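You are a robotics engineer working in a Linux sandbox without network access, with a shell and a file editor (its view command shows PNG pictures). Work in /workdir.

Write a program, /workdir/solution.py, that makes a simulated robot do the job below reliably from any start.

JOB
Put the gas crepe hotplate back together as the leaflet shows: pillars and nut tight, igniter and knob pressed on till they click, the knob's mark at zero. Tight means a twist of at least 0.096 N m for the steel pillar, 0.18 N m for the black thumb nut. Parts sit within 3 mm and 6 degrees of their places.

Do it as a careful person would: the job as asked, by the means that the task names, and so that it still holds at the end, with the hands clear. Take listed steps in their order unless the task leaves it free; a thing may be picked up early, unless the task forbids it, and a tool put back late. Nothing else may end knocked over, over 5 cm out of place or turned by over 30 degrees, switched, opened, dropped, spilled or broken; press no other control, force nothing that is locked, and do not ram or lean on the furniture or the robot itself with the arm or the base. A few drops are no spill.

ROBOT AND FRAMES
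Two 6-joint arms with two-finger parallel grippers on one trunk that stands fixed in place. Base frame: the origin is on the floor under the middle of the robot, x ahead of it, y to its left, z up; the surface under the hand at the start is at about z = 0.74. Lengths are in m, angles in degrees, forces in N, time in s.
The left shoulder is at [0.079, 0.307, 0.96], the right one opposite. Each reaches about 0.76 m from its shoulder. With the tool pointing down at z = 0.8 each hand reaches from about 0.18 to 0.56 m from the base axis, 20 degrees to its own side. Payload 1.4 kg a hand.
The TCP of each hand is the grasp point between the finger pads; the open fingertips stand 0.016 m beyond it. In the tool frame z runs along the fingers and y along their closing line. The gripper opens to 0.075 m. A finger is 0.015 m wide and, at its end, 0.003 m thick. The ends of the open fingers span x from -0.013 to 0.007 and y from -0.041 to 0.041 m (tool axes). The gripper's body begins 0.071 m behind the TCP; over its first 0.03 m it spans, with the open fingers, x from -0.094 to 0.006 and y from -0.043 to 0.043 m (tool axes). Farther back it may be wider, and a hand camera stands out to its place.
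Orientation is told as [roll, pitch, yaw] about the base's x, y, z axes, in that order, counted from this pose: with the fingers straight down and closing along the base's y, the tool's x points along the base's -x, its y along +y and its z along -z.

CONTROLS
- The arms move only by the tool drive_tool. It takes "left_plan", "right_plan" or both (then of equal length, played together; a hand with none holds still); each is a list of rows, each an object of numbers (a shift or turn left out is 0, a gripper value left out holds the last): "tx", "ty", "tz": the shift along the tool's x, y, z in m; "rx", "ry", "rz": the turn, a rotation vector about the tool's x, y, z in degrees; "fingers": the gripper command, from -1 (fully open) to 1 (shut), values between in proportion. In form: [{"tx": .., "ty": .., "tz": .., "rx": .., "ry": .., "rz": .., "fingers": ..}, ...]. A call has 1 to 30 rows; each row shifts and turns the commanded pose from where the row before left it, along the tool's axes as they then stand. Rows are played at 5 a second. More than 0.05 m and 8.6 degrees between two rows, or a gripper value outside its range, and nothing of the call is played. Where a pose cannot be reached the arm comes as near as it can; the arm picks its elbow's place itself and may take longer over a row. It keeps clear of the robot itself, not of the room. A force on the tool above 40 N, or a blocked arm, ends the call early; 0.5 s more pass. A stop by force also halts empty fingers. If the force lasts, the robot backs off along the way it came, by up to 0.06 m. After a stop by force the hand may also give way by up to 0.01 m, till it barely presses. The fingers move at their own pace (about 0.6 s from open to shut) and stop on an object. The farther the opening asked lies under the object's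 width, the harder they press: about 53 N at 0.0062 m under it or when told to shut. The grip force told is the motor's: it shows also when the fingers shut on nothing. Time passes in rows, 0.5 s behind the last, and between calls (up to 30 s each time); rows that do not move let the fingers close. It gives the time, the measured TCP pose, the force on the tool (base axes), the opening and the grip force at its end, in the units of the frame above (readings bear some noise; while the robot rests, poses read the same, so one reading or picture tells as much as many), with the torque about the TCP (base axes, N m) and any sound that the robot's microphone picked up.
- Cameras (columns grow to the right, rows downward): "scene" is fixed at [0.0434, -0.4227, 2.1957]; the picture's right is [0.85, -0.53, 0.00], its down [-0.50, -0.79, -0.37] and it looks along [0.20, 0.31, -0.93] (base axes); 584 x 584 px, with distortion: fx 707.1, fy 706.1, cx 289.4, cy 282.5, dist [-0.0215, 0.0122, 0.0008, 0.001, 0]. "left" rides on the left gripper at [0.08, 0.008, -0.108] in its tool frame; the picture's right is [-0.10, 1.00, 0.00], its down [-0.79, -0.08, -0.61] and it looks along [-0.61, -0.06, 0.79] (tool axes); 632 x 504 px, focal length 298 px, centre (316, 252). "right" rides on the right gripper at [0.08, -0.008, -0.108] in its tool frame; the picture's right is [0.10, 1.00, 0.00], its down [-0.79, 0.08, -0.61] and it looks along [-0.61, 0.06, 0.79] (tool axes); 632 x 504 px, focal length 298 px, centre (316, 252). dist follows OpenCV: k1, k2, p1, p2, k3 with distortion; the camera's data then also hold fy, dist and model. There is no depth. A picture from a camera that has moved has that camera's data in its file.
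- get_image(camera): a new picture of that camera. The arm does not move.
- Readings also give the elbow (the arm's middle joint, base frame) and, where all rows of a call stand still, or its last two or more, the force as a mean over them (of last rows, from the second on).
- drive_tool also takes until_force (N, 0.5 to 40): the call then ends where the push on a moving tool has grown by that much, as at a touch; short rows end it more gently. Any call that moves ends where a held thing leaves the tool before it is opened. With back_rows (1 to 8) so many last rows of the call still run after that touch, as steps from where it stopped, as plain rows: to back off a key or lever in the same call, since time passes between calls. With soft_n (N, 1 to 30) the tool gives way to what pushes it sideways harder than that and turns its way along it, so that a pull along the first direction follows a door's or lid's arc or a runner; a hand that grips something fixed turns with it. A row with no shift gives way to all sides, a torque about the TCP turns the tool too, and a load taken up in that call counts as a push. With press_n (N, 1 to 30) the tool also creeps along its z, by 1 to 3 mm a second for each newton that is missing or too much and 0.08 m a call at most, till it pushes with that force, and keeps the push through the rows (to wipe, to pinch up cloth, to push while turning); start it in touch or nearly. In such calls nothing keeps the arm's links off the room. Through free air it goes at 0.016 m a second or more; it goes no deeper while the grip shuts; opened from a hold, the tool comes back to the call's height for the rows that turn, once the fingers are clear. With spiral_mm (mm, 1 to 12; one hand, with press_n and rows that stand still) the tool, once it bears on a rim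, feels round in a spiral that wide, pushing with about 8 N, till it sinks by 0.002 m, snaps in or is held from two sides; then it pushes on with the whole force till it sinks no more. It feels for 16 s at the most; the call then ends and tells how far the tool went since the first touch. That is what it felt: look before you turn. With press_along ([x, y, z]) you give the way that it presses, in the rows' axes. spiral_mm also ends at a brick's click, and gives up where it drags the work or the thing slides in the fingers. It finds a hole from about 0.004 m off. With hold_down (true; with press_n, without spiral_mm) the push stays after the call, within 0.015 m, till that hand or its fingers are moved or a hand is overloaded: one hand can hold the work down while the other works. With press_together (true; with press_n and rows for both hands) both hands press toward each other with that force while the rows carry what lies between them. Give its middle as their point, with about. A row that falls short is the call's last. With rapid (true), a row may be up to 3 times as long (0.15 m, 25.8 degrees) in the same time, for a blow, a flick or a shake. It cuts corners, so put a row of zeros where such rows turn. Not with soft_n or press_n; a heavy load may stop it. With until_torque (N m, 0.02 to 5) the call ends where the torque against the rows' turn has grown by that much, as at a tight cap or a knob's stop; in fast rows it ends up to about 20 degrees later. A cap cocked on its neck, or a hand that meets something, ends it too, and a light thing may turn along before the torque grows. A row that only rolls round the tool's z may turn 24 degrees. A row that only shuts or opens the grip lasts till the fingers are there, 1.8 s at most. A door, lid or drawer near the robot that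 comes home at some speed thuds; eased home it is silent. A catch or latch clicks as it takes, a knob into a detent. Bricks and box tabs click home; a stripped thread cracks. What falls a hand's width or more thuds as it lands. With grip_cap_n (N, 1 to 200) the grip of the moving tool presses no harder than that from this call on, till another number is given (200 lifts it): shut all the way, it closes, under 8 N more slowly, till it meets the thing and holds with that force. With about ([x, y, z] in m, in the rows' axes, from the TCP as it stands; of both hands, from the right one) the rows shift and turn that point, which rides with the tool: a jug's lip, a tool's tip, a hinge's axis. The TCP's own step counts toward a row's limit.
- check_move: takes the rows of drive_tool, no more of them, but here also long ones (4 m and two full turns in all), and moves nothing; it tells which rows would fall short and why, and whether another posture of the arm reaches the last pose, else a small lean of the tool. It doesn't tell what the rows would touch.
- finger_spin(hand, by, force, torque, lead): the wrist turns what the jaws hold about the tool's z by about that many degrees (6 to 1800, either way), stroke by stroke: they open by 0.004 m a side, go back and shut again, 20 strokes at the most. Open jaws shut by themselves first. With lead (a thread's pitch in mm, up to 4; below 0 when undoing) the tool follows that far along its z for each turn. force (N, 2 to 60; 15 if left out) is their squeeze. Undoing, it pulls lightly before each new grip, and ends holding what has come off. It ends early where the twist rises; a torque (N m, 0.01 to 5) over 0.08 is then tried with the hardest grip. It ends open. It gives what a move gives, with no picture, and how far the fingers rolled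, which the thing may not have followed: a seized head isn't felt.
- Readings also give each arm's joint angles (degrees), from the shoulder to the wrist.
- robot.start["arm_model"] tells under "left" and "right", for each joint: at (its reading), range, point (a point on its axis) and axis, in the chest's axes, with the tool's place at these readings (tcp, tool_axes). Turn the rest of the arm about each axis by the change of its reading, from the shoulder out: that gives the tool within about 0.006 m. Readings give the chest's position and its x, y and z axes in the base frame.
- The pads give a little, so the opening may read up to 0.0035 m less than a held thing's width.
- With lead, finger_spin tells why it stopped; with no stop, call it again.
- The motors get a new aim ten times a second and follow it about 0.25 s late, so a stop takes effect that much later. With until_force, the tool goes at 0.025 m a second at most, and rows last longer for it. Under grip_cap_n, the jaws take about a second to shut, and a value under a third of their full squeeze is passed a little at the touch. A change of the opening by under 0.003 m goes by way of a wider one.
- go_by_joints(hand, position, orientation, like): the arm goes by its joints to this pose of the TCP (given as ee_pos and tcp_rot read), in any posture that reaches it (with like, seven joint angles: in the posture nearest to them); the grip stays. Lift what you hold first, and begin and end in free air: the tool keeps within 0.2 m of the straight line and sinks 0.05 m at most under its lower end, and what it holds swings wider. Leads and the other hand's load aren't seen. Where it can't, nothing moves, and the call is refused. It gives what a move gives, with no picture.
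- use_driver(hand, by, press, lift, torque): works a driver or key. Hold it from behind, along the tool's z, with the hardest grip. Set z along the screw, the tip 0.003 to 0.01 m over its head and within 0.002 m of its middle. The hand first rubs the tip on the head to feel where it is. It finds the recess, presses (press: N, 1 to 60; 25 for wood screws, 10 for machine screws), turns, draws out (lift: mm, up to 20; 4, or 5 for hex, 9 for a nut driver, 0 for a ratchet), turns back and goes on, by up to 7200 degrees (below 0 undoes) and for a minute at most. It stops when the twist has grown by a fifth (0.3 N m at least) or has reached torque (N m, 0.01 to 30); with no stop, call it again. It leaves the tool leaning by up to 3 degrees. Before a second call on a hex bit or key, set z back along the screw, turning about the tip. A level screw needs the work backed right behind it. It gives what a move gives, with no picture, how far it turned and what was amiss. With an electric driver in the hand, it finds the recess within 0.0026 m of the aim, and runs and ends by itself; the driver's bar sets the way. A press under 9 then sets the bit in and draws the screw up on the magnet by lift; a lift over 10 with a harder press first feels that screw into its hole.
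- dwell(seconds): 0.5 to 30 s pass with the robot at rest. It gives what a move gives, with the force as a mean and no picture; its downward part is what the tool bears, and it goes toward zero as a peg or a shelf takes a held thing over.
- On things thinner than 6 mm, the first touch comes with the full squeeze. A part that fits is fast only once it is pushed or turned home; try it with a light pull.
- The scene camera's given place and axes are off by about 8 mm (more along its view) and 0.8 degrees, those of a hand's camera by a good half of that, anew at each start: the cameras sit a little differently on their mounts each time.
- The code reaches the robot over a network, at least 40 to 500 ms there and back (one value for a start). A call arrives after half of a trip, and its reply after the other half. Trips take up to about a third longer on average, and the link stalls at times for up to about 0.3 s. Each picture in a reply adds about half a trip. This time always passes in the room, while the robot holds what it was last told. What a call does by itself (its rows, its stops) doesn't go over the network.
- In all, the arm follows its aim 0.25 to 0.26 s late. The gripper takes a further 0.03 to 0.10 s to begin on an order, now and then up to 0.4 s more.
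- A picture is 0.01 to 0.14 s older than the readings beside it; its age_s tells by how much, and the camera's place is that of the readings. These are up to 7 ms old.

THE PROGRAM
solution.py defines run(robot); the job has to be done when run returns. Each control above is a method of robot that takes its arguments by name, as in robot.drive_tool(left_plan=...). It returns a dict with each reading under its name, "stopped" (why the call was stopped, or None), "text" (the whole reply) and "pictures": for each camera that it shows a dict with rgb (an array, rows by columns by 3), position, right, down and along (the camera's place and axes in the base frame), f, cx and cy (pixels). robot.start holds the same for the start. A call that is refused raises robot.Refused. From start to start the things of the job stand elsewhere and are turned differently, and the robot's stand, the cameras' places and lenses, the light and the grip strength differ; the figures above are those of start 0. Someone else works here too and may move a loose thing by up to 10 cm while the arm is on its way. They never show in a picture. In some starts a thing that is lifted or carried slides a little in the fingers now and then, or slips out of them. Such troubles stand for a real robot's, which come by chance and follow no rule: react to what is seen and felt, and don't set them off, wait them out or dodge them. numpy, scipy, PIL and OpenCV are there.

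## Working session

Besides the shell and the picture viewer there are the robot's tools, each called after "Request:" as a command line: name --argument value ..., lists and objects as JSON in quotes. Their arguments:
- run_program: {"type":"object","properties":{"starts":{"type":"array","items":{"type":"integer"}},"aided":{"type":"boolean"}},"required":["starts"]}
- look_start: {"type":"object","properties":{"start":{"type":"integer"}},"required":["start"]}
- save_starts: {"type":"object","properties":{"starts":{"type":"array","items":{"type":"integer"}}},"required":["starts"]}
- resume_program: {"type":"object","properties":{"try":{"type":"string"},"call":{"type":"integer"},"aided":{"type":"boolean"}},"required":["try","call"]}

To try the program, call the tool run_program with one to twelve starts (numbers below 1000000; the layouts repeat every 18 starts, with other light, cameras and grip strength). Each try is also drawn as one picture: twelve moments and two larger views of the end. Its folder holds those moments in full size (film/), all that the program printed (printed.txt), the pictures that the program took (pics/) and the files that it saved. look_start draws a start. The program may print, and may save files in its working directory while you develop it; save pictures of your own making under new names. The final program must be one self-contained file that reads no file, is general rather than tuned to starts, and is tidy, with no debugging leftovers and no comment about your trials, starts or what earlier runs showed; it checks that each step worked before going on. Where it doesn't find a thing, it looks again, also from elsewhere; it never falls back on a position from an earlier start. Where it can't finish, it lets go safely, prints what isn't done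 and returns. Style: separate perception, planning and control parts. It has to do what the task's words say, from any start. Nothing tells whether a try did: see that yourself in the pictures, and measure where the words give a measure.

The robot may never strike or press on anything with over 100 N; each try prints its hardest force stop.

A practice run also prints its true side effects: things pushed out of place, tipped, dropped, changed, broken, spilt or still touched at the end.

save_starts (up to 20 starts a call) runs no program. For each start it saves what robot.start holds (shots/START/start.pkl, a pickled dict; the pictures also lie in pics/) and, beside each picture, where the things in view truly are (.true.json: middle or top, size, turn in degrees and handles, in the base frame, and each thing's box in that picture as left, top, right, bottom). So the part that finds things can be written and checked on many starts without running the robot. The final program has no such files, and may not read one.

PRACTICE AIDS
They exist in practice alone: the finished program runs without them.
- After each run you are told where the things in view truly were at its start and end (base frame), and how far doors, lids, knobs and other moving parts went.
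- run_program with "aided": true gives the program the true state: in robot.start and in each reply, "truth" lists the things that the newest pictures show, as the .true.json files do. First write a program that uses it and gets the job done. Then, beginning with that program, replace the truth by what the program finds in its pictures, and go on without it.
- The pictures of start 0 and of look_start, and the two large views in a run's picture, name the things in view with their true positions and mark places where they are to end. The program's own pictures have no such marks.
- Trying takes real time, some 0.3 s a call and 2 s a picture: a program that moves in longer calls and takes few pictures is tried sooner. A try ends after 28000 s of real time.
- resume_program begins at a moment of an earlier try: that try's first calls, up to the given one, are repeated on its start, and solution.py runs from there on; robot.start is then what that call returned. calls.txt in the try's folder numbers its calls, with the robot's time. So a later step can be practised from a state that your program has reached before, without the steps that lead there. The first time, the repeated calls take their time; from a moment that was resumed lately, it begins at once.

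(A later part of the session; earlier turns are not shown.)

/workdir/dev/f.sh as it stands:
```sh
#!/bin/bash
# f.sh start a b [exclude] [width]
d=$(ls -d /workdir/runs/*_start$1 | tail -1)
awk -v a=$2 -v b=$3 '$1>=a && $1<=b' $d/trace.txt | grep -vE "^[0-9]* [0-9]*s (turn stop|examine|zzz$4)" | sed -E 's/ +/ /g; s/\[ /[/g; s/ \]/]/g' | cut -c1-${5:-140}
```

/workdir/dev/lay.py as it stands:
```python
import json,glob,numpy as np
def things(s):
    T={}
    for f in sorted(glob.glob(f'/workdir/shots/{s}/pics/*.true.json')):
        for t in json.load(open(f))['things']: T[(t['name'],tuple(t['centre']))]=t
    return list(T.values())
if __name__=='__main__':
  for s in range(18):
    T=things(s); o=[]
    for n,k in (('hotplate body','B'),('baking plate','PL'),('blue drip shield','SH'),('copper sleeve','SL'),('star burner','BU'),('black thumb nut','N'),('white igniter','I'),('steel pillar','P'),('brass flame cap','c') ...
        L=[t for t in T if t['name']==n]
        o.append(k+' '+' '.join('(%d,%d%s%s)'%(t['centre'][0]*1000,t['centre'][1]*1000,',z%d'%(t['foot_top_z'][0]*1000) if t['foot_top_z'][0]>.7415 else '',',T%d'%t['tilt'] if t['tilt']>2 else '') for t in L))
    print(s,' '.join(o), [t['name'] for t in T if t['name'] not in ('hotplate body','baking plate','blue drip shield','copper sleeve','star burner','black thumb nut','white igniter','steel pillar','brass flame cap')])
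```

```bash
cd /workdir/dev; ./f.sh 197 100 225 '|zzz' 150 | grep -v "calibrate" | head -70; grep -n "FOREARM_BEND\|LEAST_BEND\|RANGES\|LIMITS" ../src/a_kin.py ../src/k_space.py | head -20
```

```text
101 252s watch 0.76/56 [-0.2 0.8 0.7 -0.1 0. -0.] tru [0.3 2. 0.7] T0 Y108 z0 #7
103 255s watch 0.72/45 [0.6 0.2 0.6 0.1 -0. -0.] tru [0.9 2.1 1.3] T0 Y108 z0 #8
104 259s down [0.1 -0.4 0.9 -0.1 0. -0.] q [34.5 54.1 68.7 58. 51. -101.9] 
105 259s centre 0.55/32 [-1.1 0.9 -1.6 -0.1 -0. -0.] #9
107 262s grip 17.3 37.3 
108 262s in hand 0.49|0.48/15 [-0.5 -0. -0.4 -0. 0.4 -0.] #10
109 264s lifted [-0.6 -1.6 -7.1 -0.3 0.6 -0.1] [6.0, 3.4, -3.7] 
110 266s !! the right arm stopped: stopped in row 8 (right hand): the held thing left the tool; the commanded pose is now the measured one 
120 286s search steel pillar 3 [329. 10.4 750.7] 91.49034373872799 tru [2.4 2.5 -1.8] T90 Y93 z-2 
128 299s ends [-14.42, -13.98] [0.0, 0.0] [362.7 9.3 752.8] [1. 0.1 0.] 
128 299s == steel pillar left False cost 6.6 lean 0/0 [363. 321.7 754.7] [440. 60. 742.7] 
130 309s watch 0.69/67 [0.4 -0.2 0.1 0.1 -0. 0.] tru [2.9 1.5 0.1] T0 Y-89 z12 #15
132 312s watch 0.75/69 [-0.3 0.6 -0.5 0. -0. 0.] tru [2.6 2. -0.5] T0 Y-89 z12 #16
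133 315s down [0.4 0.3 0.3 0.1 -0. 0.] q [-3.4 26.5 112.4 39.5 91.2 -3.2] 
134 315s centre 0.71/69 [0.3 -0. -0.4 -0.1 -0.1 0.] #17
135 318s grip 17.1 32.9 
136 318s in hand 0.73|0.73/37 [0.1 0. -0.1 0. -0.2 -0.] #18
137 319s lifted [-2.4 0.7 -4.5 0. 0.5 0.] [-2.1, -1.0, -2.2] 
139 325s in hand 0.73|0.73/37 [-0. -0. -0. -0.1 0.1 0.] #19
141 327s in hand 0.64|0.64/38 [-0. -0. -0. -0. 0. 0.] #20
142 330s over [-0.3 -0.7 3.8 -0.1 -0. -0.] q [30. 56.4 61.1 60.8 90.5 30.2] 
143 332s lower -5.2 [0.9 -1.1 -0.6 -0.1 -0.2 -0.] 
144 334s bear [0.6 -1.5 -0.7 -0.3 -0.3 -0.1] 
147 338s == steel pillar right True cost 4.1 lean 37/37 [440. 60. 742.7] 
150 349s watch 0.56/71 [1.1 -0.9 1. -0. 0.2 0.] tru [1.6 2.2 1.] T0 Y-89 z0 #21
153 354s watch 0.69/69 [0.9 -0.3 -0. -0. -0.1 -0.] tru [2.5 1.9 1.] T0 Y-89 z0 #22
154 358s down [0.5 0.2 1. 0.1 -0.3 -0.2] q [44.6 40.6 97.7 0.6 90.8 -0.6] 
155 358s centre 0.58/67 [-0.7 1. -0.7 -0. 0.1 0.] #23
156 360s grip 17.0 34.0 
157 360s in hand 0.59|0.55/43 [-0.2 0.3 -0. 0.2 0.2 0.] #24
158 361s lifted [-4.1 -5.2 -10.3 -1.2 1.3 -0.1] [0.5, 0.0, -2.2] 
160 367s in hand 0.52|0.70/43 [-0.6 -0.1 -0.1 -0.2 0.5 0.] #25
160 367s sight True drift [-2.3 -0.4 -0.6 -0. 0.1 0.] part [-6.7 -2.8 28.7 -0.9 1.5 -0.1] tru [-0.4 0. 0.7] T0 Y-90 z68 
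163 373s in hand 0.58|0.73/43 [0.1 -0.1 -0. -0.1 -0.1 -0.] #26
163 373s sight True drift [-2.2 -0.5 -0.7 -0.1 0.2 0.] part [-1.2 -0.9 15. -0.4 0.5 0.] tru [0.5 -0.4 1.] T1 Y-90 z54 
166 381s over [-0.5 2. 13.4 0.1 -0. 0.1] q [18. 61.6 45.7 32.9 73.2 -24.3] 
167 383s lower 4.4 [0.9 -0. 11.3 0.2 -0.2 -0.2] 
168 385s bear [-0. -1.2 4.3 -0.2 0. 0.1] 
169 386s lower -4.7 [-0.2 0.4 3.1 0. -0.2 -0.1] 
170 388s bear [-0.3 -0.6 2.6 -0.1 0.2 0.1] 
173 393s strokes right 70.0 30.0 50.0 
175 397s sight True [-2.9 -0. -1.4 -0.1 0. -0.] 
177 400s sight True [-4.3 -1.3 -1.2 0.2 0.4 0.1] 
180 409s down [-3.6 -0.1 -6.8 -0.3 0.7 0.2] q [11.9 70.9 35.5 40.1 46.5 -53.9] 
180 409s !! the fingers do not get round a steel pillar 
189 423s body 3 3 [546.5 -85.8 742.8] 2.390259391857853 
189 423s strokes right 50.0 35.0 37.0 
191 428s sight True [-3.7 -0.7 -1.3 -0.1 0. 0.] 
194 434s retake [0.3 -1.5 -0.4] [-0.1 -0.1 0.3 -0.2 0. 0.] 
196 435s sight True [-3.8 -0.8 -1.2 -0.1 -0. 0.] 
199 444s down [-0.6 -0.8 -1. -0.1 0.1 0.1] q [16.6 69.4 32.8 42.6 67.4 -34.6] 
201 446s stroke 15 False 0 0.05 [-10.2 -2.9 -12.9 -1.2 2.9 0.5] 17.1 36.8 z43 
203 450s stroke 30 False 0 0.18 [-11.8 -7.1 -20.5 -1.4 3.4 0.2] 16.8 38.3 z43 
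205 454s stroke 45 False 0 0.15 [-7.4 -2.7 -11.3 -0.8 2.1 0.4] 17.5 32.8 z43 
207 457s stroke 60 False 0 0.06 [-10.2 -6.7 -16. -1.2 3.3 0.1] 16.9 38.0 z43 
209 461s stroke 75 False 0 0.11 [-10.4 -4. -18.3 -1.4 3.2 0.4] 17.1 33.7 z43 
211 465s stroke 90 False 0 0.09 [-3.8 -0.4 -3.8 -0.5 1.3 0.8] 16.7 37.1 z43 
213 469s stroke 105 False 0 0.13 [-8.6 -1.9 -9.2 -0.8 2. 0.3] 17.4 34.0 z43 
215 473s stroke 120 False 0 0.09 [-10. -5.2 -11.2 -1.4 2.8 0.6] 16.5 33.5 z43 
217 477s stroke 135 False 0 0.06 [-3.5 -0.1 -4.4 -0.5 0.9 0.8] 17.0 37.2 z43 
219 481s stroke 150 False 0 0.11 [-11.7 -4.3 -16.9 -1.4 3.1 0.7] 16.9 33.6 z43 
221 485s stroke 165 False 0 0.11 [-6.6 -5.2 -7.1 -0.8 1.8 0.5] 15.7 37.6 z43 
223 488s stroke 180 False 0 0.14 [-11.1 -4.3 -14.1 -1. 2.6 0.5] 17.0 38.5 z43 
225 492s stroke 195 False 0 0.13 [-8.1 -2.7 -9.4 -1. 1.8 0.3] 17.0 33.6 z43 
../src/a_kin.py:14:FOREARM_BEND = math.degrees(math.atan2(FOREARM[2], FOREARM[0]))
../src/a_kin.py:159:    q3 = math.degrees(bend) + FOREARM_BEND
../src/a_kin.py:169:    return float(min((q - JOINT_RANGE[:, 0]).min(), (JOINT_RANGE[:, 1] - q).min(), (q[2] - FOREARM_BEND - 8) / 2))
../src/a_kin.py:188:        upper, fore, lean, side, roll = np.radians([q[1], q[1] + q[2] - FOREARM_BEND, 180 - q[1] - q[2] - q[3], q[4] - 90, q[5]])
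../src/k_space.py:5:FAR, OWN_MARGIN, LEAST_BEND = 0.03, 0.02, 34.0
../src/k_space.py:109:    bend = min(LEAST_BEND, linkage.joints(anchor)[2] - 0.1) if anchor else LEAST_BEND
../src/k_space.py:175:        if joint_margin(q) > 5 and q[2] > LEAST_BEND and pose.p[2] > space.table + floor:
```

```bash
cd /workdir; sed -n '60,209p' src/a_kin.py
```

```text
def heading(v):
    return math.degrees(math.atan2(v[1], v[0]))


def bearing(deg):
    return np.array([math.cos(math.radians(deg)), math.sin(math.radians(deg)), 0.0])


def angle_between(a, b):
    return math.degrees(math.acos(float(np.clip(unit(a) @ unit(b), -1, 1))))


def turn_onto(a, b):
    """The smallest rotation that takes direction a to direction b."""
    return rot_vec(unit(np.cross(a, b)) * angle_between(a, b))


class Pose:
    """A rigid transform: position p and axes R."""

    def __init__(self, p=(0.0, 0.0, 0.0), R=None):
        self.p = np.array(p, float)
        self.R = np.eye(3) if R is None else np.array(R, float)

    def __matmul__(self, other):
        return Pose(self.p + self.R @ other.p, self.R @ other.R)

    def inv(self):
        return Pose(-self.R.T @ self.p, self.R.T)

    def apply(self, points):
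        return np.asarray(points, float) @ self.R.T + self.p

    def shifted(self, by):
        return Pose(self.p + by, self.R)

    def raised(self, by):
        return Pose(self.p + UP * by, self.R)

    def turned(self, R, about):
        return Pose(about + R @ (self.p - about), R @ self.R)

    def nudged(self, x):
        """Shifted by x[:3] (mm) and turned by x[3:] (degrees), both in the parent's axes."""
        return Pose(self.p + np.asarray(x[:3]) / 1000, rot_vec(x[3:6]) @ self.R)

    def minus(self, other):
        """The nudge that leads from other to this pose."""
        return np.r_[(self.p - other.p) * 1000, vec_of(self.R @ other.R.T)]

    def blend(self, other, t):
        return self.nudged(other.minus(self) * t)

    @property
    def yaw(self):
        return heading(self.R[:, 0])

    @property
    def tilt(self):
        return angle_between(self.R[:, 2], UP)


def arm_base(hand):
    return np.array([0.06, 0.3 * SIDE[hand], 0.96])


def nearest_hand(point):
    return "left" if point[1] > 0 else "right"


def forward(hand, q):
    """The tool's pose for six joint angles."""
    s = SIDE[hand]
    swivel = rot_z(-s * q[0])
    elbow = arm_base(hand) + swivel[:, 0] * 0.02 + swivel @ rot_y(q[1])[:, 2] * UPPER_ARM
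    knuckle = elbow + swivel @ rot_y(q[1] + q[2] - 90) @ FOREARM
    pitched = swivel @ rot_y(q[1] + q[2] + q[3] - 180)
    R = pitched @ rot_x(s * (q[4] - 90)) @ rot_z(s * q[5]) @ TOOL_DOWN
    return Pose(knuckle - pitched[:, 2] * WRIST_LINK + R @ WRIST_TO_TCP, R)


def inverse(hand, tool):
    """Joint angles (elbow up) for a tool pose; a pose too far off gives the stretched arm."""
    s = SIDE[hand]
    w = tool.p - tool.R @ WRIST_TO_TCP - arm_base(hand)
    swivel = heading(w)
    M = rot_z(-swivel) @ tool.R @ TOOL_DOWN
    pitch = math.degrees(math.atan2(M[0, 2], M[2, 2]))
    lean = -math.degrees(math.asin(float(np.clip(M[1, 2], -1, 1))))
    roll = math.degrees(math.atan2(M[1, 0], M[1, 1]))
    ahead = math.hypot(w[0], w[1]) - 0.02 + WRIST_LINK * math.sin(math.radians(pitch))
    above = w[2] + WRIST_LINK * math.cos(math.radians(pitch))
    c = (ahead ** 2 + above ** 2 - UPPER_ARM ** 2 - FOREARM_LENGTH ** 2) / (2 * UPPER_ARM * FOREARM_LENGTH)
    c = min(1.0, max(-1.0, c))
    bend = math.acos(c)
    q2 = math.degrees(math.atan2(ahead, above)
                      - math.atan2(FOREARM_LENGTH * math.sin(bend), UPPER_ARM + FOREARM_LENGTH * c))
    q3 = math.degrees(bend) + FOREARM_BEND
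    return np.array([-s * swivel, q2, q3, pitch + 180 - q2 - q3, 90 + s * lean, s * roll])


def clamped(q):
    return np.clip(q, JOINT_RANGE[:, 0] + 0.8, JOINT_RANGE[:, 1] - 0.8)


def joint_margin(q):
    """Degrees left to the nearest joint limit or to the stretched elbow."""
    return float(min((q - JOINT_RANGE[:, 0]).min(), (JOINT_RANGE[:, 1] - q).min(), (q[2] - FOREARM_BEND - 8) / 2))


class Linkage:
    """An arm's true kinematics, between its joint readings and the tool's real pose.

    The errors are six joint offsets, and the shift (mm) and tilt (degrees) of the arm's footing.
    The drift is what a picture has shown of the remaining error at the present place."""

    TIP = Pose([0.0006, 0.0, 0.0018])

    def __init__(self, hand, errors, drift=Pose()):
        self.hand, self.offsets = hand, errors[:6]
        tilted = Pose().turned(rot_vec([errors[8], errors[9] - 0.8, 0]), arm_base(hand))
        self.footing = drift @ tilted.shifted([0.002 + errors[6] / 1000, errors[7] / 1000, 0])
        self.unfooting, self.untip = self.footing.inv(), self.TIP.inv()

    def deviation(self, q):
        """True minus read angles: the offsets and the sag under the arm's own weight."""
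        upper, fore, lean, side, roll = np.radians([q[1], q[1] + q[2] - FOREARM_BEND, 180 - q[1] - q[2] - q[3], q[4] - 90, q[5]])
        wrist = math.sin(lean) - 0.1 * math.cos(lean) * math.cos(roll)
        return self.offsets + [0, 0.2 + 0.34 * (math.sin(upper) + 0.6 * math.sin(fore) + 0.17 * math.sin(lean)), 0.18,
                               0.58 * wrist + 0.15 * math.tanh(12 * wrist), -0.38 * math.cos(lean) * math.sin(side), 0]

    def pose(self, q):
        return self.footing @ forward(self.hand, q + self.deviation(q)) @ self.TIP

    def joints(self, pose):
        q = inverse(self.hand, self.unfooting @ pose @ self.untip)
        return q - self.deviation(q - self.offsets)


def read_pose(reply, hand):
    roll, pitch, yaw = reply[hand + "_tcp_rot"]
    return Pose(reply[hand + "_ee_pos"], rot_z(yaw) @ rot_y(pitch) @ rot_x(roll) @ TOOL_DOWN)


def tool_axes(yaw, lean=0.0):
    """Axes of a tool whose fingers lean by so many degrees from straight down toward the heading yaw."""
    return rot_z(yaw) @ rot_y(-lean) @ TOOL_DOWN
```

```bash
cd /workdir/dev; d=../runs/023_start185; n=$(grep -n "== gas knob" $d/trace.txt | head -1 | cut -d: -f1); tail -n +$n $d/trace.txt | grep -vE "retake|dab|pressed" | sed -E 's/ +/ /g; s/\[ /[/g; s/ \]/]/g' | cut -c1-150 | head -60; ls ../runs/*/log.pkl | wc -l; ls ../runs/*/log.pkl | cut -d/ -f3 | cut -d_ -f1 | uniq -c; ls $d
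```

```text
1026 2490s == gas knob left False cost 3.3 lean 0/0 [260.1 297. 739.6] [300. -80. 739.6] 
1032 2506s watch 0.01/57 [1. -0.1 0. 0. 0. 0.] #162
1032 2506s !! a gas knob is not where it was 
1073 2575s fallen [455.9 188.2 865.8] T71 c0.34 s0.18 m0.07 
1073 2575s fallen [453. 184. 868.8] T89 c0.33 s0.07 m0.03 
1073 2575s fallen [498.9 330.2 861.8] T84 c0.32 s0.22 m0.12 
1073 2575s fallen [494.6 329.7 862.2] T103 c0.32 s0.22 m0.12 
1073 2575s fallen [263.9 48. 805.3] T93 c0.30 s0.16 m0.09 
1073 2575s fallen [260.5 54.1 818.6] T97 c0.29 s0.18 m0.10 
1073 2575s fallen [454.8 181. 863.] T14 c0.29 s0.37 m0.14 
1073 2575s fallen [499. 254.3 847.] T96 c0.29 s0.52 m0.11 
1073 2575s fallen [499. 256.4 849.3] T99 c0.28 s0.83 m0.17 
1073 2575s fallen [260.3 48.7 806.2] T13 c0.27 s0.19 m0.10 
1073 2575s fallen [502.1 326.6 852.9] T3 c0.27 s0.34 m0.18 
1073 2575s fallen [301.7 155.2 800.3] T90 c0.26 s0.16 m0.08 
1073 2575s fallen [472.4 245.8 861.3] T92 c0.26 s0.50 m0.10 
1073 2575s fallen [140. 187.3 757.8] T95 c0.26 s0.10 m0.05 
1073 2575s fallen [263.6 52.4 803.8] T13 c0.26 s0.14 m0.07 
1073 2575s fallen [144. 501.6 791.5] T87 c0.26 s0.32 m0.11 
1087 2618s confirm [508.4 325. 850.6] 2.5075317464167703 0.13682551057929668 #163
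1101 2644s confirm [496.8 256.2 850.3] 106.08214726200018 0.10880910021673261 #164
1172 2784s search gas knob 32 [279.3 -16.6 739.6] 0.0 
1172 2784s == gas knob left False cost 3.3 lean 0/0 [279.3 -16.6 739.6] [300. -80. 739.6] 
1179 2810s watch 0.53/57 [2.1 -1.6 -0. -0. 0. 0.] #165
1185 2818s watch 0.57/57 [-0.1 -0.6 -0.1 -0.1 0. 0.1] #166
1187 2826s down [-0. -0.1 0.2 0. 0. -0.1] q [60. 45.7 91.1 41.5 91.4 -44.6] 
1192 2830s centre 0.43/54 [-0.2 -0.4 0.1 0. 0.1 0.2] #167
1193 2833s grip 33.6 34.6 
1198 2837s in hand 0.58|0.58/35 [2.2 -0.2 0.5 0. -1.1 -0.2] #168
1199 2840s lifted [-0.7 0.5 -4.9 0.3 0.1 0.1] [0.0, 0.9, -1.5] 
1206 2852s in hand 0.56|0.56/35 [0.2 -0. -0. -0. -0.2 0.] #169
1213 2864s in hand 0.56|0.56/35 [0. -0. -0. -0. -0.1 -0.] #170
1215 2871s over [0. 0.3 4.7 0.1 0. 0.2] q [53.2 49. 84. 45. 90.2 98.8] 
1216 2873s lower -4.3 [0.1 0.1 -0.9 -0. -0.1 0.1] 
1217 2876s lower -9.9 [0.7 -1.9 -1.3 -0.5 -0. -0.1] 
1218 2878s bear [0.3 -1.1 -1.1 -0.3 0. -0.1] 
1221 2884s == gas knob right True cost 0.8 lean 10/10 [300. -80. 739.6] 
1224 2897s watch 0.58/57 [0.2 -1.7 -0.7 0. -0. 0.] #171
1226 2901s watch 0.49/57 [0.4 -0.3 -0.4 -0.1 -0. -0.] #172
1227 2906s down [-0. 0.8 0.3 0. 0. 0.2] q [43.5 29.5 120.1 17.8 90.6 2.6] 
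1228 2906s centre 0.40/55 [0.4 0.2 -0. -0. -0. 0.] #173
1229 2909s grip 34.4 30.1 
1230 2909s in hand 0.53|0.55/37 [0.8 0.3 -0.3 -0.1 0.1 -0.] #174
1231 2912s lifted [-1.5 -0.7 -2.6 -0.3 0.2 0.1] [0.5, -0.3, -1.8] 
1234 2921s in hand 0.36|0.32/24 [-0. 0. -0.1 -0. 0.2 -0.1] #175
1234 2921s sight False drift [0. 0. 0. 0. 0. 0.] part [0.6 -0.1 41. 0.2 -0.2 -0.1] 
1237 2930s in hand 0.38|0.43/20 [-0.1 0. -0.1 0. 0.2 -0.] #176
1237 2930s sight False drift [0. 0. 0. 0. 0. 0.] part [-1.5 0.1 19.9 -0.2 -0.2 -0.1] 
1240 2941s over [-0.7 -1.3 14. -0.3 -0. -0.3] q [68.3 53. 62. 64.5 79.5 -101.6] 
1241 2943s lower 5.0 [-0.3 -0. 11.7 0.1 -0.2 0.] 
1242 2945s bear [0.1 -0.7 12. -0.3 0.1 0.3] 
1270 3020s in hand 0.33|0.42/9 [-0.1 0. -0. 0. 0.3 -0.] #177
1270 3020s sight False drift [0. 0. 0. 0. 0. 0.] part [0.4 0.3 23.5 0.1 0.1 -0.1] 
1273 3032s over [-0.3 0. 17.3 0.1 0.1 -0.1] q [68.2 52.8 61.7 64.8 79.2 -101.9] 
1274 3034s lower 8.3 [0.3 0.6 11.8 0.2 0. -0.2] 
1275 3036s lower 2.8 [0.1 2.1 11.7 0.4 -0.2 -0.1] 
1276 3038s bear [-0.4 1.5 12. 0.2 -0.2 -0.1] 
1301 3107s !! a gas knob does not go on 
1304 3119s in hand 0.53|0.55/37 [0.1 0.1 -0.1 -0.1 0.2 -0.] #178
1306 3123s in hand 0.51|0.54/37 [-0. 0. -0.1 -0.1 -0.1 -0.] #179
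59
      1 004
      2 005
      1 006
      1 007
      4 008
      1 009
      1 010
      1 011
      1 012
      1 013
     12 015
      6 016
      2 017
      8 018
      9 019
      8 022
calls.txt
dbg
film.png
found.pkl
printed.txt
solution.py
trace.txt
```

```bash
cd /workdir/dev; cat layouts.py | head -40; cat p14.py | head -50
```

```text
from common import *
import pickle,glob
from lay import things as shot_things
KN={k.name:k for k in set(INVENTORY)}
def layout(n):
    f=[g for g in sorted(glob.glob('/workdir/runs/01[56]_start*/found.pkl')) if int(g.split('start')[1].split('/')[0])%18==n][0]
    d=pickle.load(open(f,'rb')); F=[Thing(KN[t[0]],Pose(t[1],t[2])) for t in d[2]]
    for t in F:
        if t.pose.tilt<45: t.pose=Pose([*t.pose.p[:2],d[0][2]+(BOARD_TOP if t.pose.p[2]-d[0][2]>.007 else 0)],rot_z(t.pose.yaw))
    return Pose(d[0],d[1]),F,d
if __name__=='__main__':
    for n in (1,4,6,10,11,17):
        b,F,d=layout(n); T=shot_things(n); tb=[t for t in T if t['name']=='hotplate body'][0]
        Rt=rot_z(tb['yaw']+90); G=b@Pose(np.r_[tb['centre'][:2],.74]+Rt@[.0185,0,0],Rt).inv()
        print(n,' '.join('%s %.2f[%.0f]'%(f.kind.name.split()[-1][:3],t[3],1000*min([length(G.apply(u['centre'])-f.middle) for u in T if u['name']==f.kind.name],default=-.001)) for f,t in zip(F,d[2])))
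from layouts import *
import time
L={h:Linkage(h,np.zeros(10)) for h in HANDS}
def lean(T): return round(angle_between(T.R[:,2],-UP))
only=[k for k in SEATS if k.name.split()[-1][:3] in sys.argv[1].split(',')] or list(SEATS)
for n in map(int,sys.argv[2:]):
    b,F,d=layout(n); t0=time.time(); o=[]
    border=d[3] if len(d)>3 else np.float32(b.apply([[-.25,-.6,0],[.4,-.6,0],[.4,.6,0],[-.25,.6,0]])[:,None,:2])
    for kind,seats in SEATS.items():
        todo=[t for t in F if t.kind is kind]
        for seat in seats:
            if not todo: o.append('MISSING'); continue
            th=min(todo,key=lambda t:(t.pose.tilt>45,length(t.middle-b.p))); todo.remove(th); S=b@seat; txt=kind.name.split()[-1][:3]+':'
            if kind is KNOB: th.pose=th.pose@Pose(R=rot_z(n*100))
            if th.pose.tilt>45:
                bo=[t for t in F if t.kind is BOARD][0]
                th.pose=min((th,th.reversed()),key=lambda t:bo.distance(t.pose.p)).pose; txt+='L'
                th.pose=Pose(th.pose.p,turn_onto(th.pose.R[:,2],th.pose.R[:,2]*[1,1,0])@th.pose.R) if th.middle[2]-b.p[2]<.0122 else th.pose
                th.pose=th.pose.raised(max(0,b.p[2]+kind.radius-th.middle[2]))
            if kind in only:
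              for k in range(4):
                sp=Space(b.p[2],F+[Thing(BODY,b)]); g=Route(L,th,S,sp,border).first_leg()
                if g is None: txt+='NONE'; break
                txt+='%s%s%d/%d'%(g.hand[0],'D'*g.hold.drags,lean(g.hold.at(th.pose,g.yaw)),lean(g.hold.at(g.goal,g.yaw)))+'(%.1f)'%g.cost+('' if g.final else '>'); th.pose=g.goal
                if g.final: break
            th.pose=S
            if kind not in only: continue
            if kind in(PILLAR,NUT):
                st=[plan_stroke(L[h],kind,S,sp.without(th)) for h in HANDS]; txt+='['+','.join('%d@%d'%(x[2]-x[3],lean(x[1].tool)) if x else '-' for x in st)+']'
            o.append(txt)
    print(n,' '.join(o),'%.0fs'%(time.time()-t0),flush=True)
```

```bash
cd /workdir/dev; cat pv.py | head -20; python3 pv.py 3 0.4 185:175,176,162 ; sed -n '/def sight_body/,/^    def zz/p' ../src/d_calib.py | head -50
```

```text
import sys,glob,cv2,numpy as np
# pv.py cols scale run:k[:x0,y0,x1,y1] ...
cols,sc=int(sys.argv[1]),float(sys.argv[2]); ims=[]
for a in sys.argv[3:]:
    p=a.split(':'); d=sorted(glob.glob('/workdir/runs/*_start'+p[0]) if '_' not in p[0] else glob.glob('/workdir/runs/'+p[0]))[-1]
    for k in p[1].split(','):
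        im=cv2.imread(d+'/dbg/%03d.jpg'%int(k))
        if len(p)>2: x0,y0,x1,y1=map(int,p[2].split(',')); im=im[2*y0:2*y1,2*x0:2*x1]
        im=cv2.resize(im,None,fx=sc/2,fy=sc/2,interpolation=cv2.INTER_AREA); cv2.putText(im,p[0]+':'+k,(3,14),0,.5,(0,255,255),1); ims.append(im)
h=max(i.shape[0] for i in ims);w=max(i.shape[1] for i in ims)
ims=[np.pad(i,((0,h-i.shape[0]),(0,w-i.shape[1]),(0,0))) for i in ims]
while len(ims)%cols: ims.append(ims[0]*0)
cv2.imwrite('/workdir/view/a.png',np.vstack([np.hstack(ims[i:i+cols]) for i in range(0,len(ims),cols)]))
    def sight_body(self, view, learn=True, slack=0.0, nudge=0.0):
        """Fits the body in a view and corrects the view's camera pose. Tells whether it fitted.

        Slack allows for a load on the arm, and nudge for a shift of the body on the table; both are in mm."""
        hand = view.hand
        expected, covariance = self.expectation(view)
        root = np.linalg.cholesky(covariance + np.diag([1, 1, 1, 0.1, 0.1, 0.1]) * slack ** 2 + np.diag([1, 1, 0.1, 0.005, 0.005, 0.15]) * nudge ** 2)

        def place(z):
            return (expected.nudged(root @ z) @ MOUNT[hand]).inv()

        def pan(eye):
            return pan_outline(eye, self.bare)

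        def whole(eye):
            return pan(eye) + box_outline(eye)

        z, unit_spread = np.zeros(6), np.full(6, 1.5)
        rim = rim_outline().points[::10]
        doubt = max(np.abs(view.pixels(place(d).apply(rim)) - view.pixels(place(z).apply(rim))).mean() for d in np.eye(6))
        if doubt > 2.0:
            z = self.search_body(view, place, pan, doubt)
        z, information, agree, count = fit_edges([(view, whole, place)], z, 0, unit_spread, (4, 3, 2, 2), 0.5)
        if agree < max(25 if self.bare or nudge else 13, 0.45 * count) or length(z) > 6:
            return False
        measured = expected.nudged(root @ z)
        if learn:
            inverse_root = np.linalg.inv(root)
            weights = self.weights(inverse_root.T @ information @ inverse_root, PICTURE_SPREAD)
            q = view.q
            self.add(self.view_slots(hand), lambda x: weights @ self.camera_on_body(hand, q, x).minus(measured))
        view.camera = self.body @ measured @ MOUNT[hand]
        return True

    def learn_views(self, views):
        """Learns from views of the body if four or more agree, and tells whether they did.

        The first view has the least to go by, so it is fitted anew at the end; if the others disagree, another goes first."""
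        known = self.terms
        for first in range(len(views)):
            self.terms, fitted = list(known), []
            for view in (views[first:] + views[:first]) * 2:
                if view not in fitted and self.sight_body(self.place_view(view)):
                    fitted.append(view)
                    self.solve(afresh=True)
            dbg("learn", first, len(fitted), len(views))  #DBG
            if len(fitted) >= 4:
                del self.terms[len(known)]
                self.solve(afresh=True)
                self.sight_body(self.place_view(fitted[0]))
```

View /workdir/view/a.png

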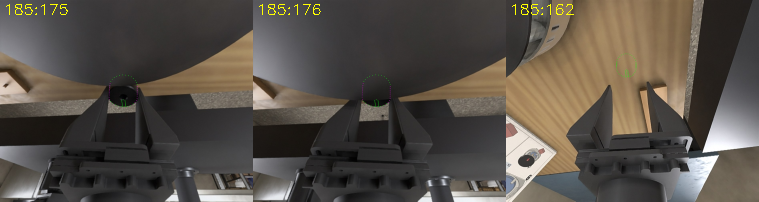

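```bash
cd /workdir/dev; grep -h "survey\|chart" ../runs/023_start185/trace.txt | cut -c1-300; grep -i "knob" ../runs/023_start185/printed.txt | cut -c1-300 | head; grep -h " survey" ../runs/023_*/trace.txt | grep -o "kno [0-9.]*" | tr '\n' ' '; sed -n '1,78p;236,290p' ../src/f_find.py
```

```text
100 195s chart 18 ['steel pillar', 'steel pillar'] 
117 249s chart 18 [] 
117 249s survey 18 table 739.6 [400.3 131.3 739.6] -1.1 lea 0.43 pla 0.64 shi 0.58 bur 0.72 boa 0.40 sle 0.47 nut 0.73 kno 0.49 pil 0.50 ign 0.44 pil 0.43 pil 0.43 cap 0.65 cap 0.61 cap 0.53 cap 0.52 cap 0.50 cap 0.47 
kno 0.65 kno 0.38 kno 0.48 kno 0.56 kno 0.49 kno 0.61 kno 0.72 kno 0.62 kno 0.51 kno 0.48 kno 0.44 kno 0.53 # ======================================================================================
# Perception: finding things on the table
# ======================================================================================

CELL = 0.002
STANDING, LYING, FALLEN = (6, 6, 1, 0.2, 0.2, 4), (8, 8, 3, 8, 8, 10), (10, 10, 10, 12, 12, 12)
LEAST_MERIT = 0.27

# Each paint by its brightness, green to red and blue to red, as logarithms that are counted from the table's wood.
# Of each, the values at which the paint begins, is full, is still full, and ends.
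ANY, GREYISH = (-9, -8, 8, 9), [(-0.12, 0.0, 8, 9), (0.1, 0.25, 0.75, 0.95)]
PAINTS = {"wood": [ANY, (-0.2, -0.1, 0.1, 0.2), (-0.3, -0.15, 0.15, 0.3)],
          "beech": [(-0.3, 0.0, 8, 9), (-0.2, -0.1, -0.05, -0.01), (-0.3, -0.15, 0.15, 0.3)],
          "grey": [ANY, *GREYISH], "white": [(-0.55, -0.25, 8, 9), *GREYISH],
          "black": [(-9, -8, -0.5, -0.15), *GREYISH], "glossy black": [(-9, -8, -0.45, 0.4), *GREYISH],
          "brass": [ANY, (-0.35, -0.2, 8, 9), (-9, -8, -0.45, -0.2)], "copper": [ANY, (-9, -8, -0.35, -0.2), ANY],
          "blue": [ANY, ANY, (0.65, 0.9, 8, 9)]}
TINT_STEPS = (np.arange(256) - 128) / 100


def tints(view):
    """Logarithms of brightness, of green to red and of blue to red."""
    logs = np.log(cv2.GaussianBlur(np.float32(view.rgb), (0, 0), 0.8) + 6)
    return np.stack([logs.mean(-1), logs[..., 1] - logs[..., 0], logs[..., 2] - logs[..., 0]], -1)


def wood_tint(views):
    """The usual tint of the table in one camera's pictures."""
    samples = np.concatenate([tints(view)[view.clear > 0][::40] for view in views])
    return np.median(samples[(samples[:, 2] < -0.25) & (samples[:, 2] > -1.0) & (samples[:, 1] > -0.35)], 0)


def paint_share(view, paint):
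    """A map, 0 to 255, of a paint in a dyed view."""
    table = np.uint8([np.interp(TINT_STEPS, corners, (0, 255, 255, 0)) for corners in PAINTS[paint]])
    light, green, blue = cv2.split(cv2.LUT(view.tints, np.ascontiguousarray(table.T[None])))
    return cv2.multiply(cv2.multiply(light, green, scale=1 / 255), blue, scale=1 / 255)


def dye(view, wood):
    """Gives the view its tints, counted from the wood and from the table's brightness in this very view."""
    def steps(values):
        return np.uint8(np.clip(values * 100 + 128.5, 0, 255))

    offsets = tints(view) - wood.astype(np.float32)
    view.tints = steps(offsets)
    table = (paint_share(view, "wood") > 230) & (view.clear > 0)
    if table.sum() > 20000:
        view.tints[..., 0] = steps(offsets[..., 0] - np.clip(np.median(offsets[table, 0]), -0.3, 0.3))


def unhidden(outline, pose, eye, others):
    """The part of an outline, in the frame of this pose, that the other things leave in sight."""
    for other in others:
        there = other.pose.inv() @ pose
        outline = outline.where(~hidden_by(other.kind.solids, there.apply(outline.points), there.apply(eye), 0.0025))
    return outline


def fit_thing(thing, views, spread, reaches=(5, 3, 2), others=()):
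    """Lays a thing's outline on the edges in the views. The spread is that of its shift (mm) and turn (degrees)
    about its middle.

    Returns the thing in its new pose, the share of its outline that lies on edges, and how many samples were in sight."""
    pivot = Pose(thing.middle)
    from_pivot = pivot.inv() @ thing.pose

    def moved(x):
        return pivot @ Pose().nudged(x) @ from_pivot

    def outline(eye):
        return unhidden(thing.kind.outline(eye), thing.pose, eye, others)

    sights = [(view, outline, lambda x, camera=view.camera.inv(): camera @ moved(x)) for view in views]
    x, _, agree, count = fit_edges(sights, np.zeros(6), 0, spread, reaches)
    return Thing(thing.kind, moved(x)), agree / max(count, 1), count


    def seeds(self, kind, count):
        """Likely poses of things of a kind, each with its contrast."""
        for poses, z in stances(kind, self.table):
            score, best, left = np.zeros(self.shape, np.float32), np.zeros(self.shape, np.uint8), count
            for k, pose in enumerate(poses):
                match = self.match(kind, pose, z)
                best[match > score], score = k, np.maximum(match, score)
            while left and score.max() > 0.15:
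                cell = np.unravel_index(np.argmax(score), self.shape)
                seed = Thing(kind, poses[best[cell]].shifted(self.points[cell]))
                if self.possible(seed):
                    left -= 1
                    yield seed, float(score[cell])
                cv2.circle(score, (int(cell[1]), int(cell[0])), int(np.clip(kind.radius, 0.016, 0.05) / CELL), 0, -1)

    def possible(self, thing):
        if depth_within(self.border, thing.middle) < (0.005 if thing.pose.tilt > 45 else -0.004):
            return False
        on_board = thing.pose.tilt < 45 and thing.pose.p[2] > self.table + BOARD_TOP / 2
        if on_board and not any(other.kind is BOARD and other.distance(thing.pose.p) < 0.005 for other in self.known):
            return False
        return not any(clash(thing, other) for other in self.known if other.kind is not BOARD or not on_board)

    def candidates(self, kind, count):
        """Fitted things of a kind with their merits."""
        found = []
        for seed, contrast in self.seeds(kind, count):
            views, lying, seed_height = best_views(self.views, seed, 5), seed.pose.tilt > 45, seed.pose.p[2]
            if not views:
                continue
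            if kind in (PLATE, KNOB):
                seed = turn_thing(fit_thing(seed, views, STANDING, (14, 9, 5) if kind is PLATE else (5, 3))[0], views)
            ends = [seed, seed.reversed()] if kind is IGNITER and lying else [seed]
            reaches = (5, 3, 2) if isinstance(kind, Turned) else (14, 9, 5, 3, 2)
            thing, share, _ = max((fit_thing(end, views, LYING if lying else STANDING, reaches) for end in ends), key=lambda fit: fit[1])
            if not lying:
                thing.pose = Pose([*thing.pose.p[:2], seed_height], rot_z(thing.pose.yaw))
            thing.merit = (share * math.sqrt(contrast) + 0.5 * max(contrast - 0.7, 0.0)) * min(1.0, 0.5 + 0.2 * len(views))
            if thing.merit > LEAST_MERIT and self.possible(thing):
                found.append(thing)
        return found

    def find(self, wanted):
        """The best set of things that do not clash; wanted lists a kind as often as it is missing."""
        found = []
        for paint in dict.fromkeys((kind.paint, isinstance(kind, Turned) or kind) for kind in wanted):
            kinds = [kind for kind in wanted if (kind.paint, isinstance(kind, Turned) or kind) == paint]
            pool = [thing for kind in dict.fromkeys(kinds) for thing in self.candidates(kind, len(kinds) + 2)]
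            pool.sort(key=lambda thing: -thing.merit)
            for thing in max((best_set([first] + pool, kinds) for first in pool), default=[],
                             key=lambda things: sum(thing.merit - 0.2 for thing in things)):
                self.learn(thing)
                found.append(thing)
        return found
```

```bash
cd /workdir/dev; ./f.sh 193 0 3000 '|stroke|watch|down|centre|lifted|dab|pressed|retake|lower|bear|fallen' 130 | awk '/== brass/{f=1} f' | head -64
```

```text
514 1436s == brass flame cap right True cost 1.6 lean 30/30 [318.1 -48.6 742.8] 
522 1455s grip 25.0 33.0 
523 1455s in hand 0.71|0.71/31 [-0.1 0. 0.2 0.2 -1. 0.] #80
526 1464s in hand 0.68|0.68/31 [0.1 -0. -0. -0. -0.4 0.] #81
526 1464s sight True drift [-2.2 0.6 -1.3 0. 0.2 -0.] part [-5.9 0.3 27.2 -0.1 0.7 0.1] tru [3.4 -0.1 -1.4] T2 Y57 z103 
526 1464s burner 0.12/178 [0.1 -0.6 0.1 0. -0.1 -0.1] yaw 90.1 tru [0.6 -1.2 0.1] T0 Y-46 z64 #82
529 1471s in hand 0.68|0.68/31 [0.1 -0. -0. -0.1 -0.3 0.] #83
529 1471s sight True drift [-1.7 0.3 -0.7 -0. 0.1 -0.] part [0.5 -0.3 17.5 -0. -0. 0.1] tru [3.5 -0.4 -1.1] T2 Y57 z93 
529 1471s burner 0.11/167 [0.2 -0.3 0.1 0. -0. -1.1] yaw 89.1 tru [0.7 -0.9 0.1] T0 Y-46 z64 #84
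532 1481s over [2.4 0.4 17.1 0.1 -0.4 -0.2] q [24.7 60.9 42.6 43.7 93.5 13.7] 
542 1499s check True 0.02/49 [0. -0. -0. 0. 0. -0.] tru [19. -13.2 31.4] T180 Y27 z44 #85
544 1503s check True 0.04/54 [0.1 -0. 0.8 0. 0. 0.] tru [19.1 -13.2 32.2] T180 Y27 z44 #86
546 1507s check True 0.09/54 [-0.3 -0.2 -2.9 0. -0. -0.] tru [18.7 -13.4 28.5] T180 Y27 z44 #87
546 1507s !! not seen 
546 1507s !! a brass flame cap is not where it was 
581 1587s confirm [579.2 -46.6 795.5] 123.57876095794745 0.5884263023497567 tru [4.8 2.4 -0.3] T180 Y27 z44 #88
581 1587s search brass flame cap 11 [572.8 -48.5 799.8] 123.57876095794745 tru [4.8 2.4 -0.3] T180 Y27 z44 
589 1605s ends [-26.84, 0.34] [0.0, 0.0] [579.7 -48.5 796.3] [0.7 0.4 -0.6] 
589 1605s == brass flame cap right True cost 1.6 lean 30/30 [300.9 -120. 742.8] 
596 1622s grip 24.7 33.0 
597 1622s in hand 0.66|0.69/31 [-0.1 -0.1 -0.1 0.1 -1.5 0.] #96
600 1631s in hand 0.68|0.68/31 [-0.1 0.1 -0. -0. -0.3 -0.] #97
600 1631s sight True drift [-2.8 -1. -1.6 -0.1 0.2 -0.] part [-4.2 -0.9 29.8 -0.2 0.5 0.1] tru [4. -0.2 -1.8] T2 Y165 z106 
600 1631s burner 0.09/167 [0.2 -0.2 0. 0. -0. 1.] yaw 91.2 tru [0.7 -0.8 0.] T0 Y-42 z64 #98
602 1635s in hand 0.68|0.68/31 [0. 0. -0. -0. -0.2 -0.] #99
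602 1635s sight True drift [-2.1 0.2 -1. -0. 0.2 -0.] part [1.8 1.1 19.7 0.3 -0.4 0.] tru [4.7 -0.1 -1.9] T2 Y165 z96 
602 1635s burner 0.10/162 [0.4 -0.3 0.1 0. -0. 0.1] yaw 90.3 tru [0.9 -0.9 0.1] T0 Y-42 z64 #100
605 1645s over [3.4 0.9 23.6 0.4 -1. -0.2] q [24.7 61.4 39.9 45.8 93.4 13.3] 
611 1658s pressed [-1.2 -1.3 7.8 -0.2 -0.1 0.1] 
613 1663s pressed [0.1 -0.1 7.4 -0.1 -0.2 0.] 
615 1668s pressed [-1.9 0.4 6.8 -0.1 -0.2 0.] 
617 1673s pressed [-0.3 -0.5 6.6 -0.2 -0.1 -0.1] 
619 1678s pressed [-0.4 1.7 6.6 -0.1 -0.3 -0.1] 
621 1683s pressed [0.9 -0.4 6.9 -0.1 -0.3 0.] 
623 1688s pressed [0.4 0.3 6.6 -0.3 0. -0.2] 
625 1693s pressed [2.6 2.2 6.9 -0.1 -0.3 -0.1] 
627 1698s pressed [-3.3 -1.3 6.4 -0. -0.1 -0.] 
629 1703s pressed [2. 0.7 6.9 0.2 -0.4 0.1] 
631 1708s pressed [0.3 -2.6 6.6 -0. 0.1 0.1] 
633 1713s pressed [-2.4 -2.2 6.1 -0.2 0. -0.] 
639 1723s in hand 0.68|0.68/31 [0. -0. 0. -0. -0.1 0.] #101
639 1723s sight True drift [-2.2 -0.6 -1.1 -0.1 0.2 -0.] part [1.3 -0.9 21.7 0.1 -0.6 -0.1] tru [4.2 -0.1 -1.9] T1 Y165 z98 
639 1723s burner 0.13/162 [0.2 -0.3 0.1 -0. -0. 0.1] yaw 90.3 tru [0.7 -0.9 0.1] T0 Y-39 z64 #102
642 1733s over [-0.1 -0.7 12.4 0. -0.1 -0.2] q [24.7 61.9 41.1 45.1 93.3 13.5] 
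647 1744s pressed [-0.4 2. 7.1 -0. 0.1 0.1] 
649 1749s pressed [0.8 -0.4 6.2 -0.1 0.1 0.1] 
651 1754s pressed [-1.7 0. 6.3 -0. 0.2 0.] 
653 1759s pressed [-0.2 1.4 6.4 0.2 0.1 0.1] 
655 1764s pressed [-1.4 0.6 5.4 0. -0.1 0.3] 
657 1769s pressed [-0.2 0.2 5.8 0. 0.1 0.1] 
659 1774s pressed [-0.2 1. 5.3 -0.2 0.2 0.3] 
661 1779s pressed [1.3 -0.4 5.9 -0. 0.4 0.] 
663 1785s pressed [2. 1.5 7. -0.2 0.2 0.3] 
665 1790s pressed [-0.1 -1.2 6.4 -0.2 0. 0.1] 
667 1795s pressed [2.4 1.2 6.3 -0.1 0.3 0.1] 
669 1800s pressed [-2.8 -2. 6.1 -0.2 0.2 0.1] 
670 1802s !! a brass flame cap does not go on 
673 1811s in hand 0.66|0.67/28 [0.1 -0. 0. -0. -0.3 0.] #103
675 1815s in hand 0.69|0.70/32 [0.1 0. 0. 0.1 -0.6 -0.] #104
676 1819s over [-0.5 0.4 3.9 -0. 0. -0.4] q [-26.7 50.8 80.3 47.4 60.6 -96.] 
688 1842s body 3 3 [542.7 -93. 743.9] 0.8644968895778221 
688 1842s == brass flame cap right True cost 1.6 lean 30/30 [485. -358. 742.8] 
696 1861s grip 25.3 32.4 
697 1861s in hand 0.66|0.66/32 [-0.1 -0. -0. -0.2 -1.4 -0.] #108
```

```bash
cd /workdir/dev; ./f.sh 193 380 514 '|watch|down|centre|lifted|dab|pressed|retake|lower|bear|fallen' 130 | awk '/== star/{f=1} f' | grep -v "^[0-9]* [0-9]*s stroke [0-9]* False" | head -40; python3 pv.py 3 0.6 193:82,85,88
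```

```text
393 1104s == star burner right True cost 4.1 lean 50/50 [667.5 -557.3 742.8] 
404 1129s grip 34.0 49.6 
405 1129s in hand 0.59|0.60/183 [0.1 -0.1 0.2 0.1 -0.1 0.] #56
411 1147s in hand 0.60|0.61/183 [-0.2 0.1 -0. 0.1 0.2 0.2] #57
411 1147s sight True drift [-2.3 -0.6 -2.8 -0.1 0.1 0.] part [-3.3 1.1 51.8 0.2 0.5 0.2] tru [0.2 0.4 -0.2] T1 Y-29 z114 
413 1151s in hand 0.56|0.57/183 [-0.1 -0.1 -0. -0.2 0. -0.1] #58
413 1151s sight True drift [-1.8 -0.7 -2.5 0.1 0.1 0.] part [0.8 1. 38.9 0.3 -0. -0.] tru [0.3 -0.7 -0.1] T1 Y-29 z102 
416 1161s over [0.2 0.8 34.3 0. 0. -0.1] q [21.2 28.1 107.5 -10.4 79.6 -5.1] 
431 1187s check True 0.55/209 [0.3 -0.2 0.9 -0.1 -0.2 0.2] tru [0.7 -0.8 0.9] T0 Y-28 z64 #59
431 1187s == black thumb nut right False drag cost 11.4 lean 63/63 [774. -169.4 742.8] [744.5 -174.8 742.8] 
439 1211s drag from [-0.5 -1.9 -1.4 -0.2 0.2 -0.2] [4.4, 1.1, 1.5] 
440 1211s pic #62
441 1218s drag to [-27.1 -7.4 -0.7 -0.3 -0.5 -0.4] [-29.5 -5.4 0.] [2.7, 0.5, 1.6] 
442 1218s pic #63
443 1221s == black thumb nut right False cost 9.0 lean 54/54 [748.7 -173.9 742.5] [480. -460. 743.4] 
445 1234s !! a black thumb nut has been moved 
454 1250s body 3 3 [543. -92.5 743.7] 0.9105989366698851 
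454 1250s == black thumb nut right False drag cost 10.8 lean 53/53 [760.7 -169.7 742.8] [715.9 -201.7 742.8] 
463 1282s drag from [1.4 -0.2 -0.7 -0. -0.6 -0.3] [-1.8, 0.9, 3.1] 
464 1282s pic #67
465 1288s drag to [-49.2 -34.2 -14.2 -0.7 1.6 -0.8] [-44.8 -32. 0.] [1.4, 0.8, 1.1] 
466 1288s pic #68
467 1292s == black thumb nut right False cost 9.9 lean 50/50 [709.9 -205. 740.6] [480. -460. 743.7] 
469 1308s !! a black thumb nut is not where it was 
478 1324s search black thumb nut 3 [753.5 -170.7 743.7] 0.0 tru [2.1 -2.9 0.] T0 Y-23 z0 
478 1324s == black thumb nut right False drag cost 9.6 lean 48/48 [753.5 -170.7 743.7] [699.5 -180.8 743.7] 
485 1352s !! the right arm stopped: stopped in row 6 (right hand): the force on the tool passed its limit at 40 N (the readings ar
494 1370s body 3 3 [542.9 -92.7 743.8] 0.8988813204376067 
494 1370s == black thumb nut right False drag cost 11.5 lean 53/53 [761.9 -169.8 744.] [717.1 -201.7 744.] 
505 1407s drag from [0.8 -1.2 0.1 -0. 0. -0.2] [3.0, 0.6, 1.9] 
506 1407s pic #74
507 1414s drag to [-48.2 -35.2 -13.1 -0.5 1.8 -1.3] [-44.8 -31.9 0.] [8.6, 0.1, -1.2] 
508 1414s pic #75
509 1417s == black thumb nut right False cost 9.7 lean 44/44 [710.8 -205.9 740.3] [480. -460. 743.8] 
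511 1430s !! a black thumb nut is not where it was 
511 1430s !! GIVE UP 
514 1436s == brass flame cap right True cost 1.6 lean 30/30 [318.1 -48.6 742.8] 
```

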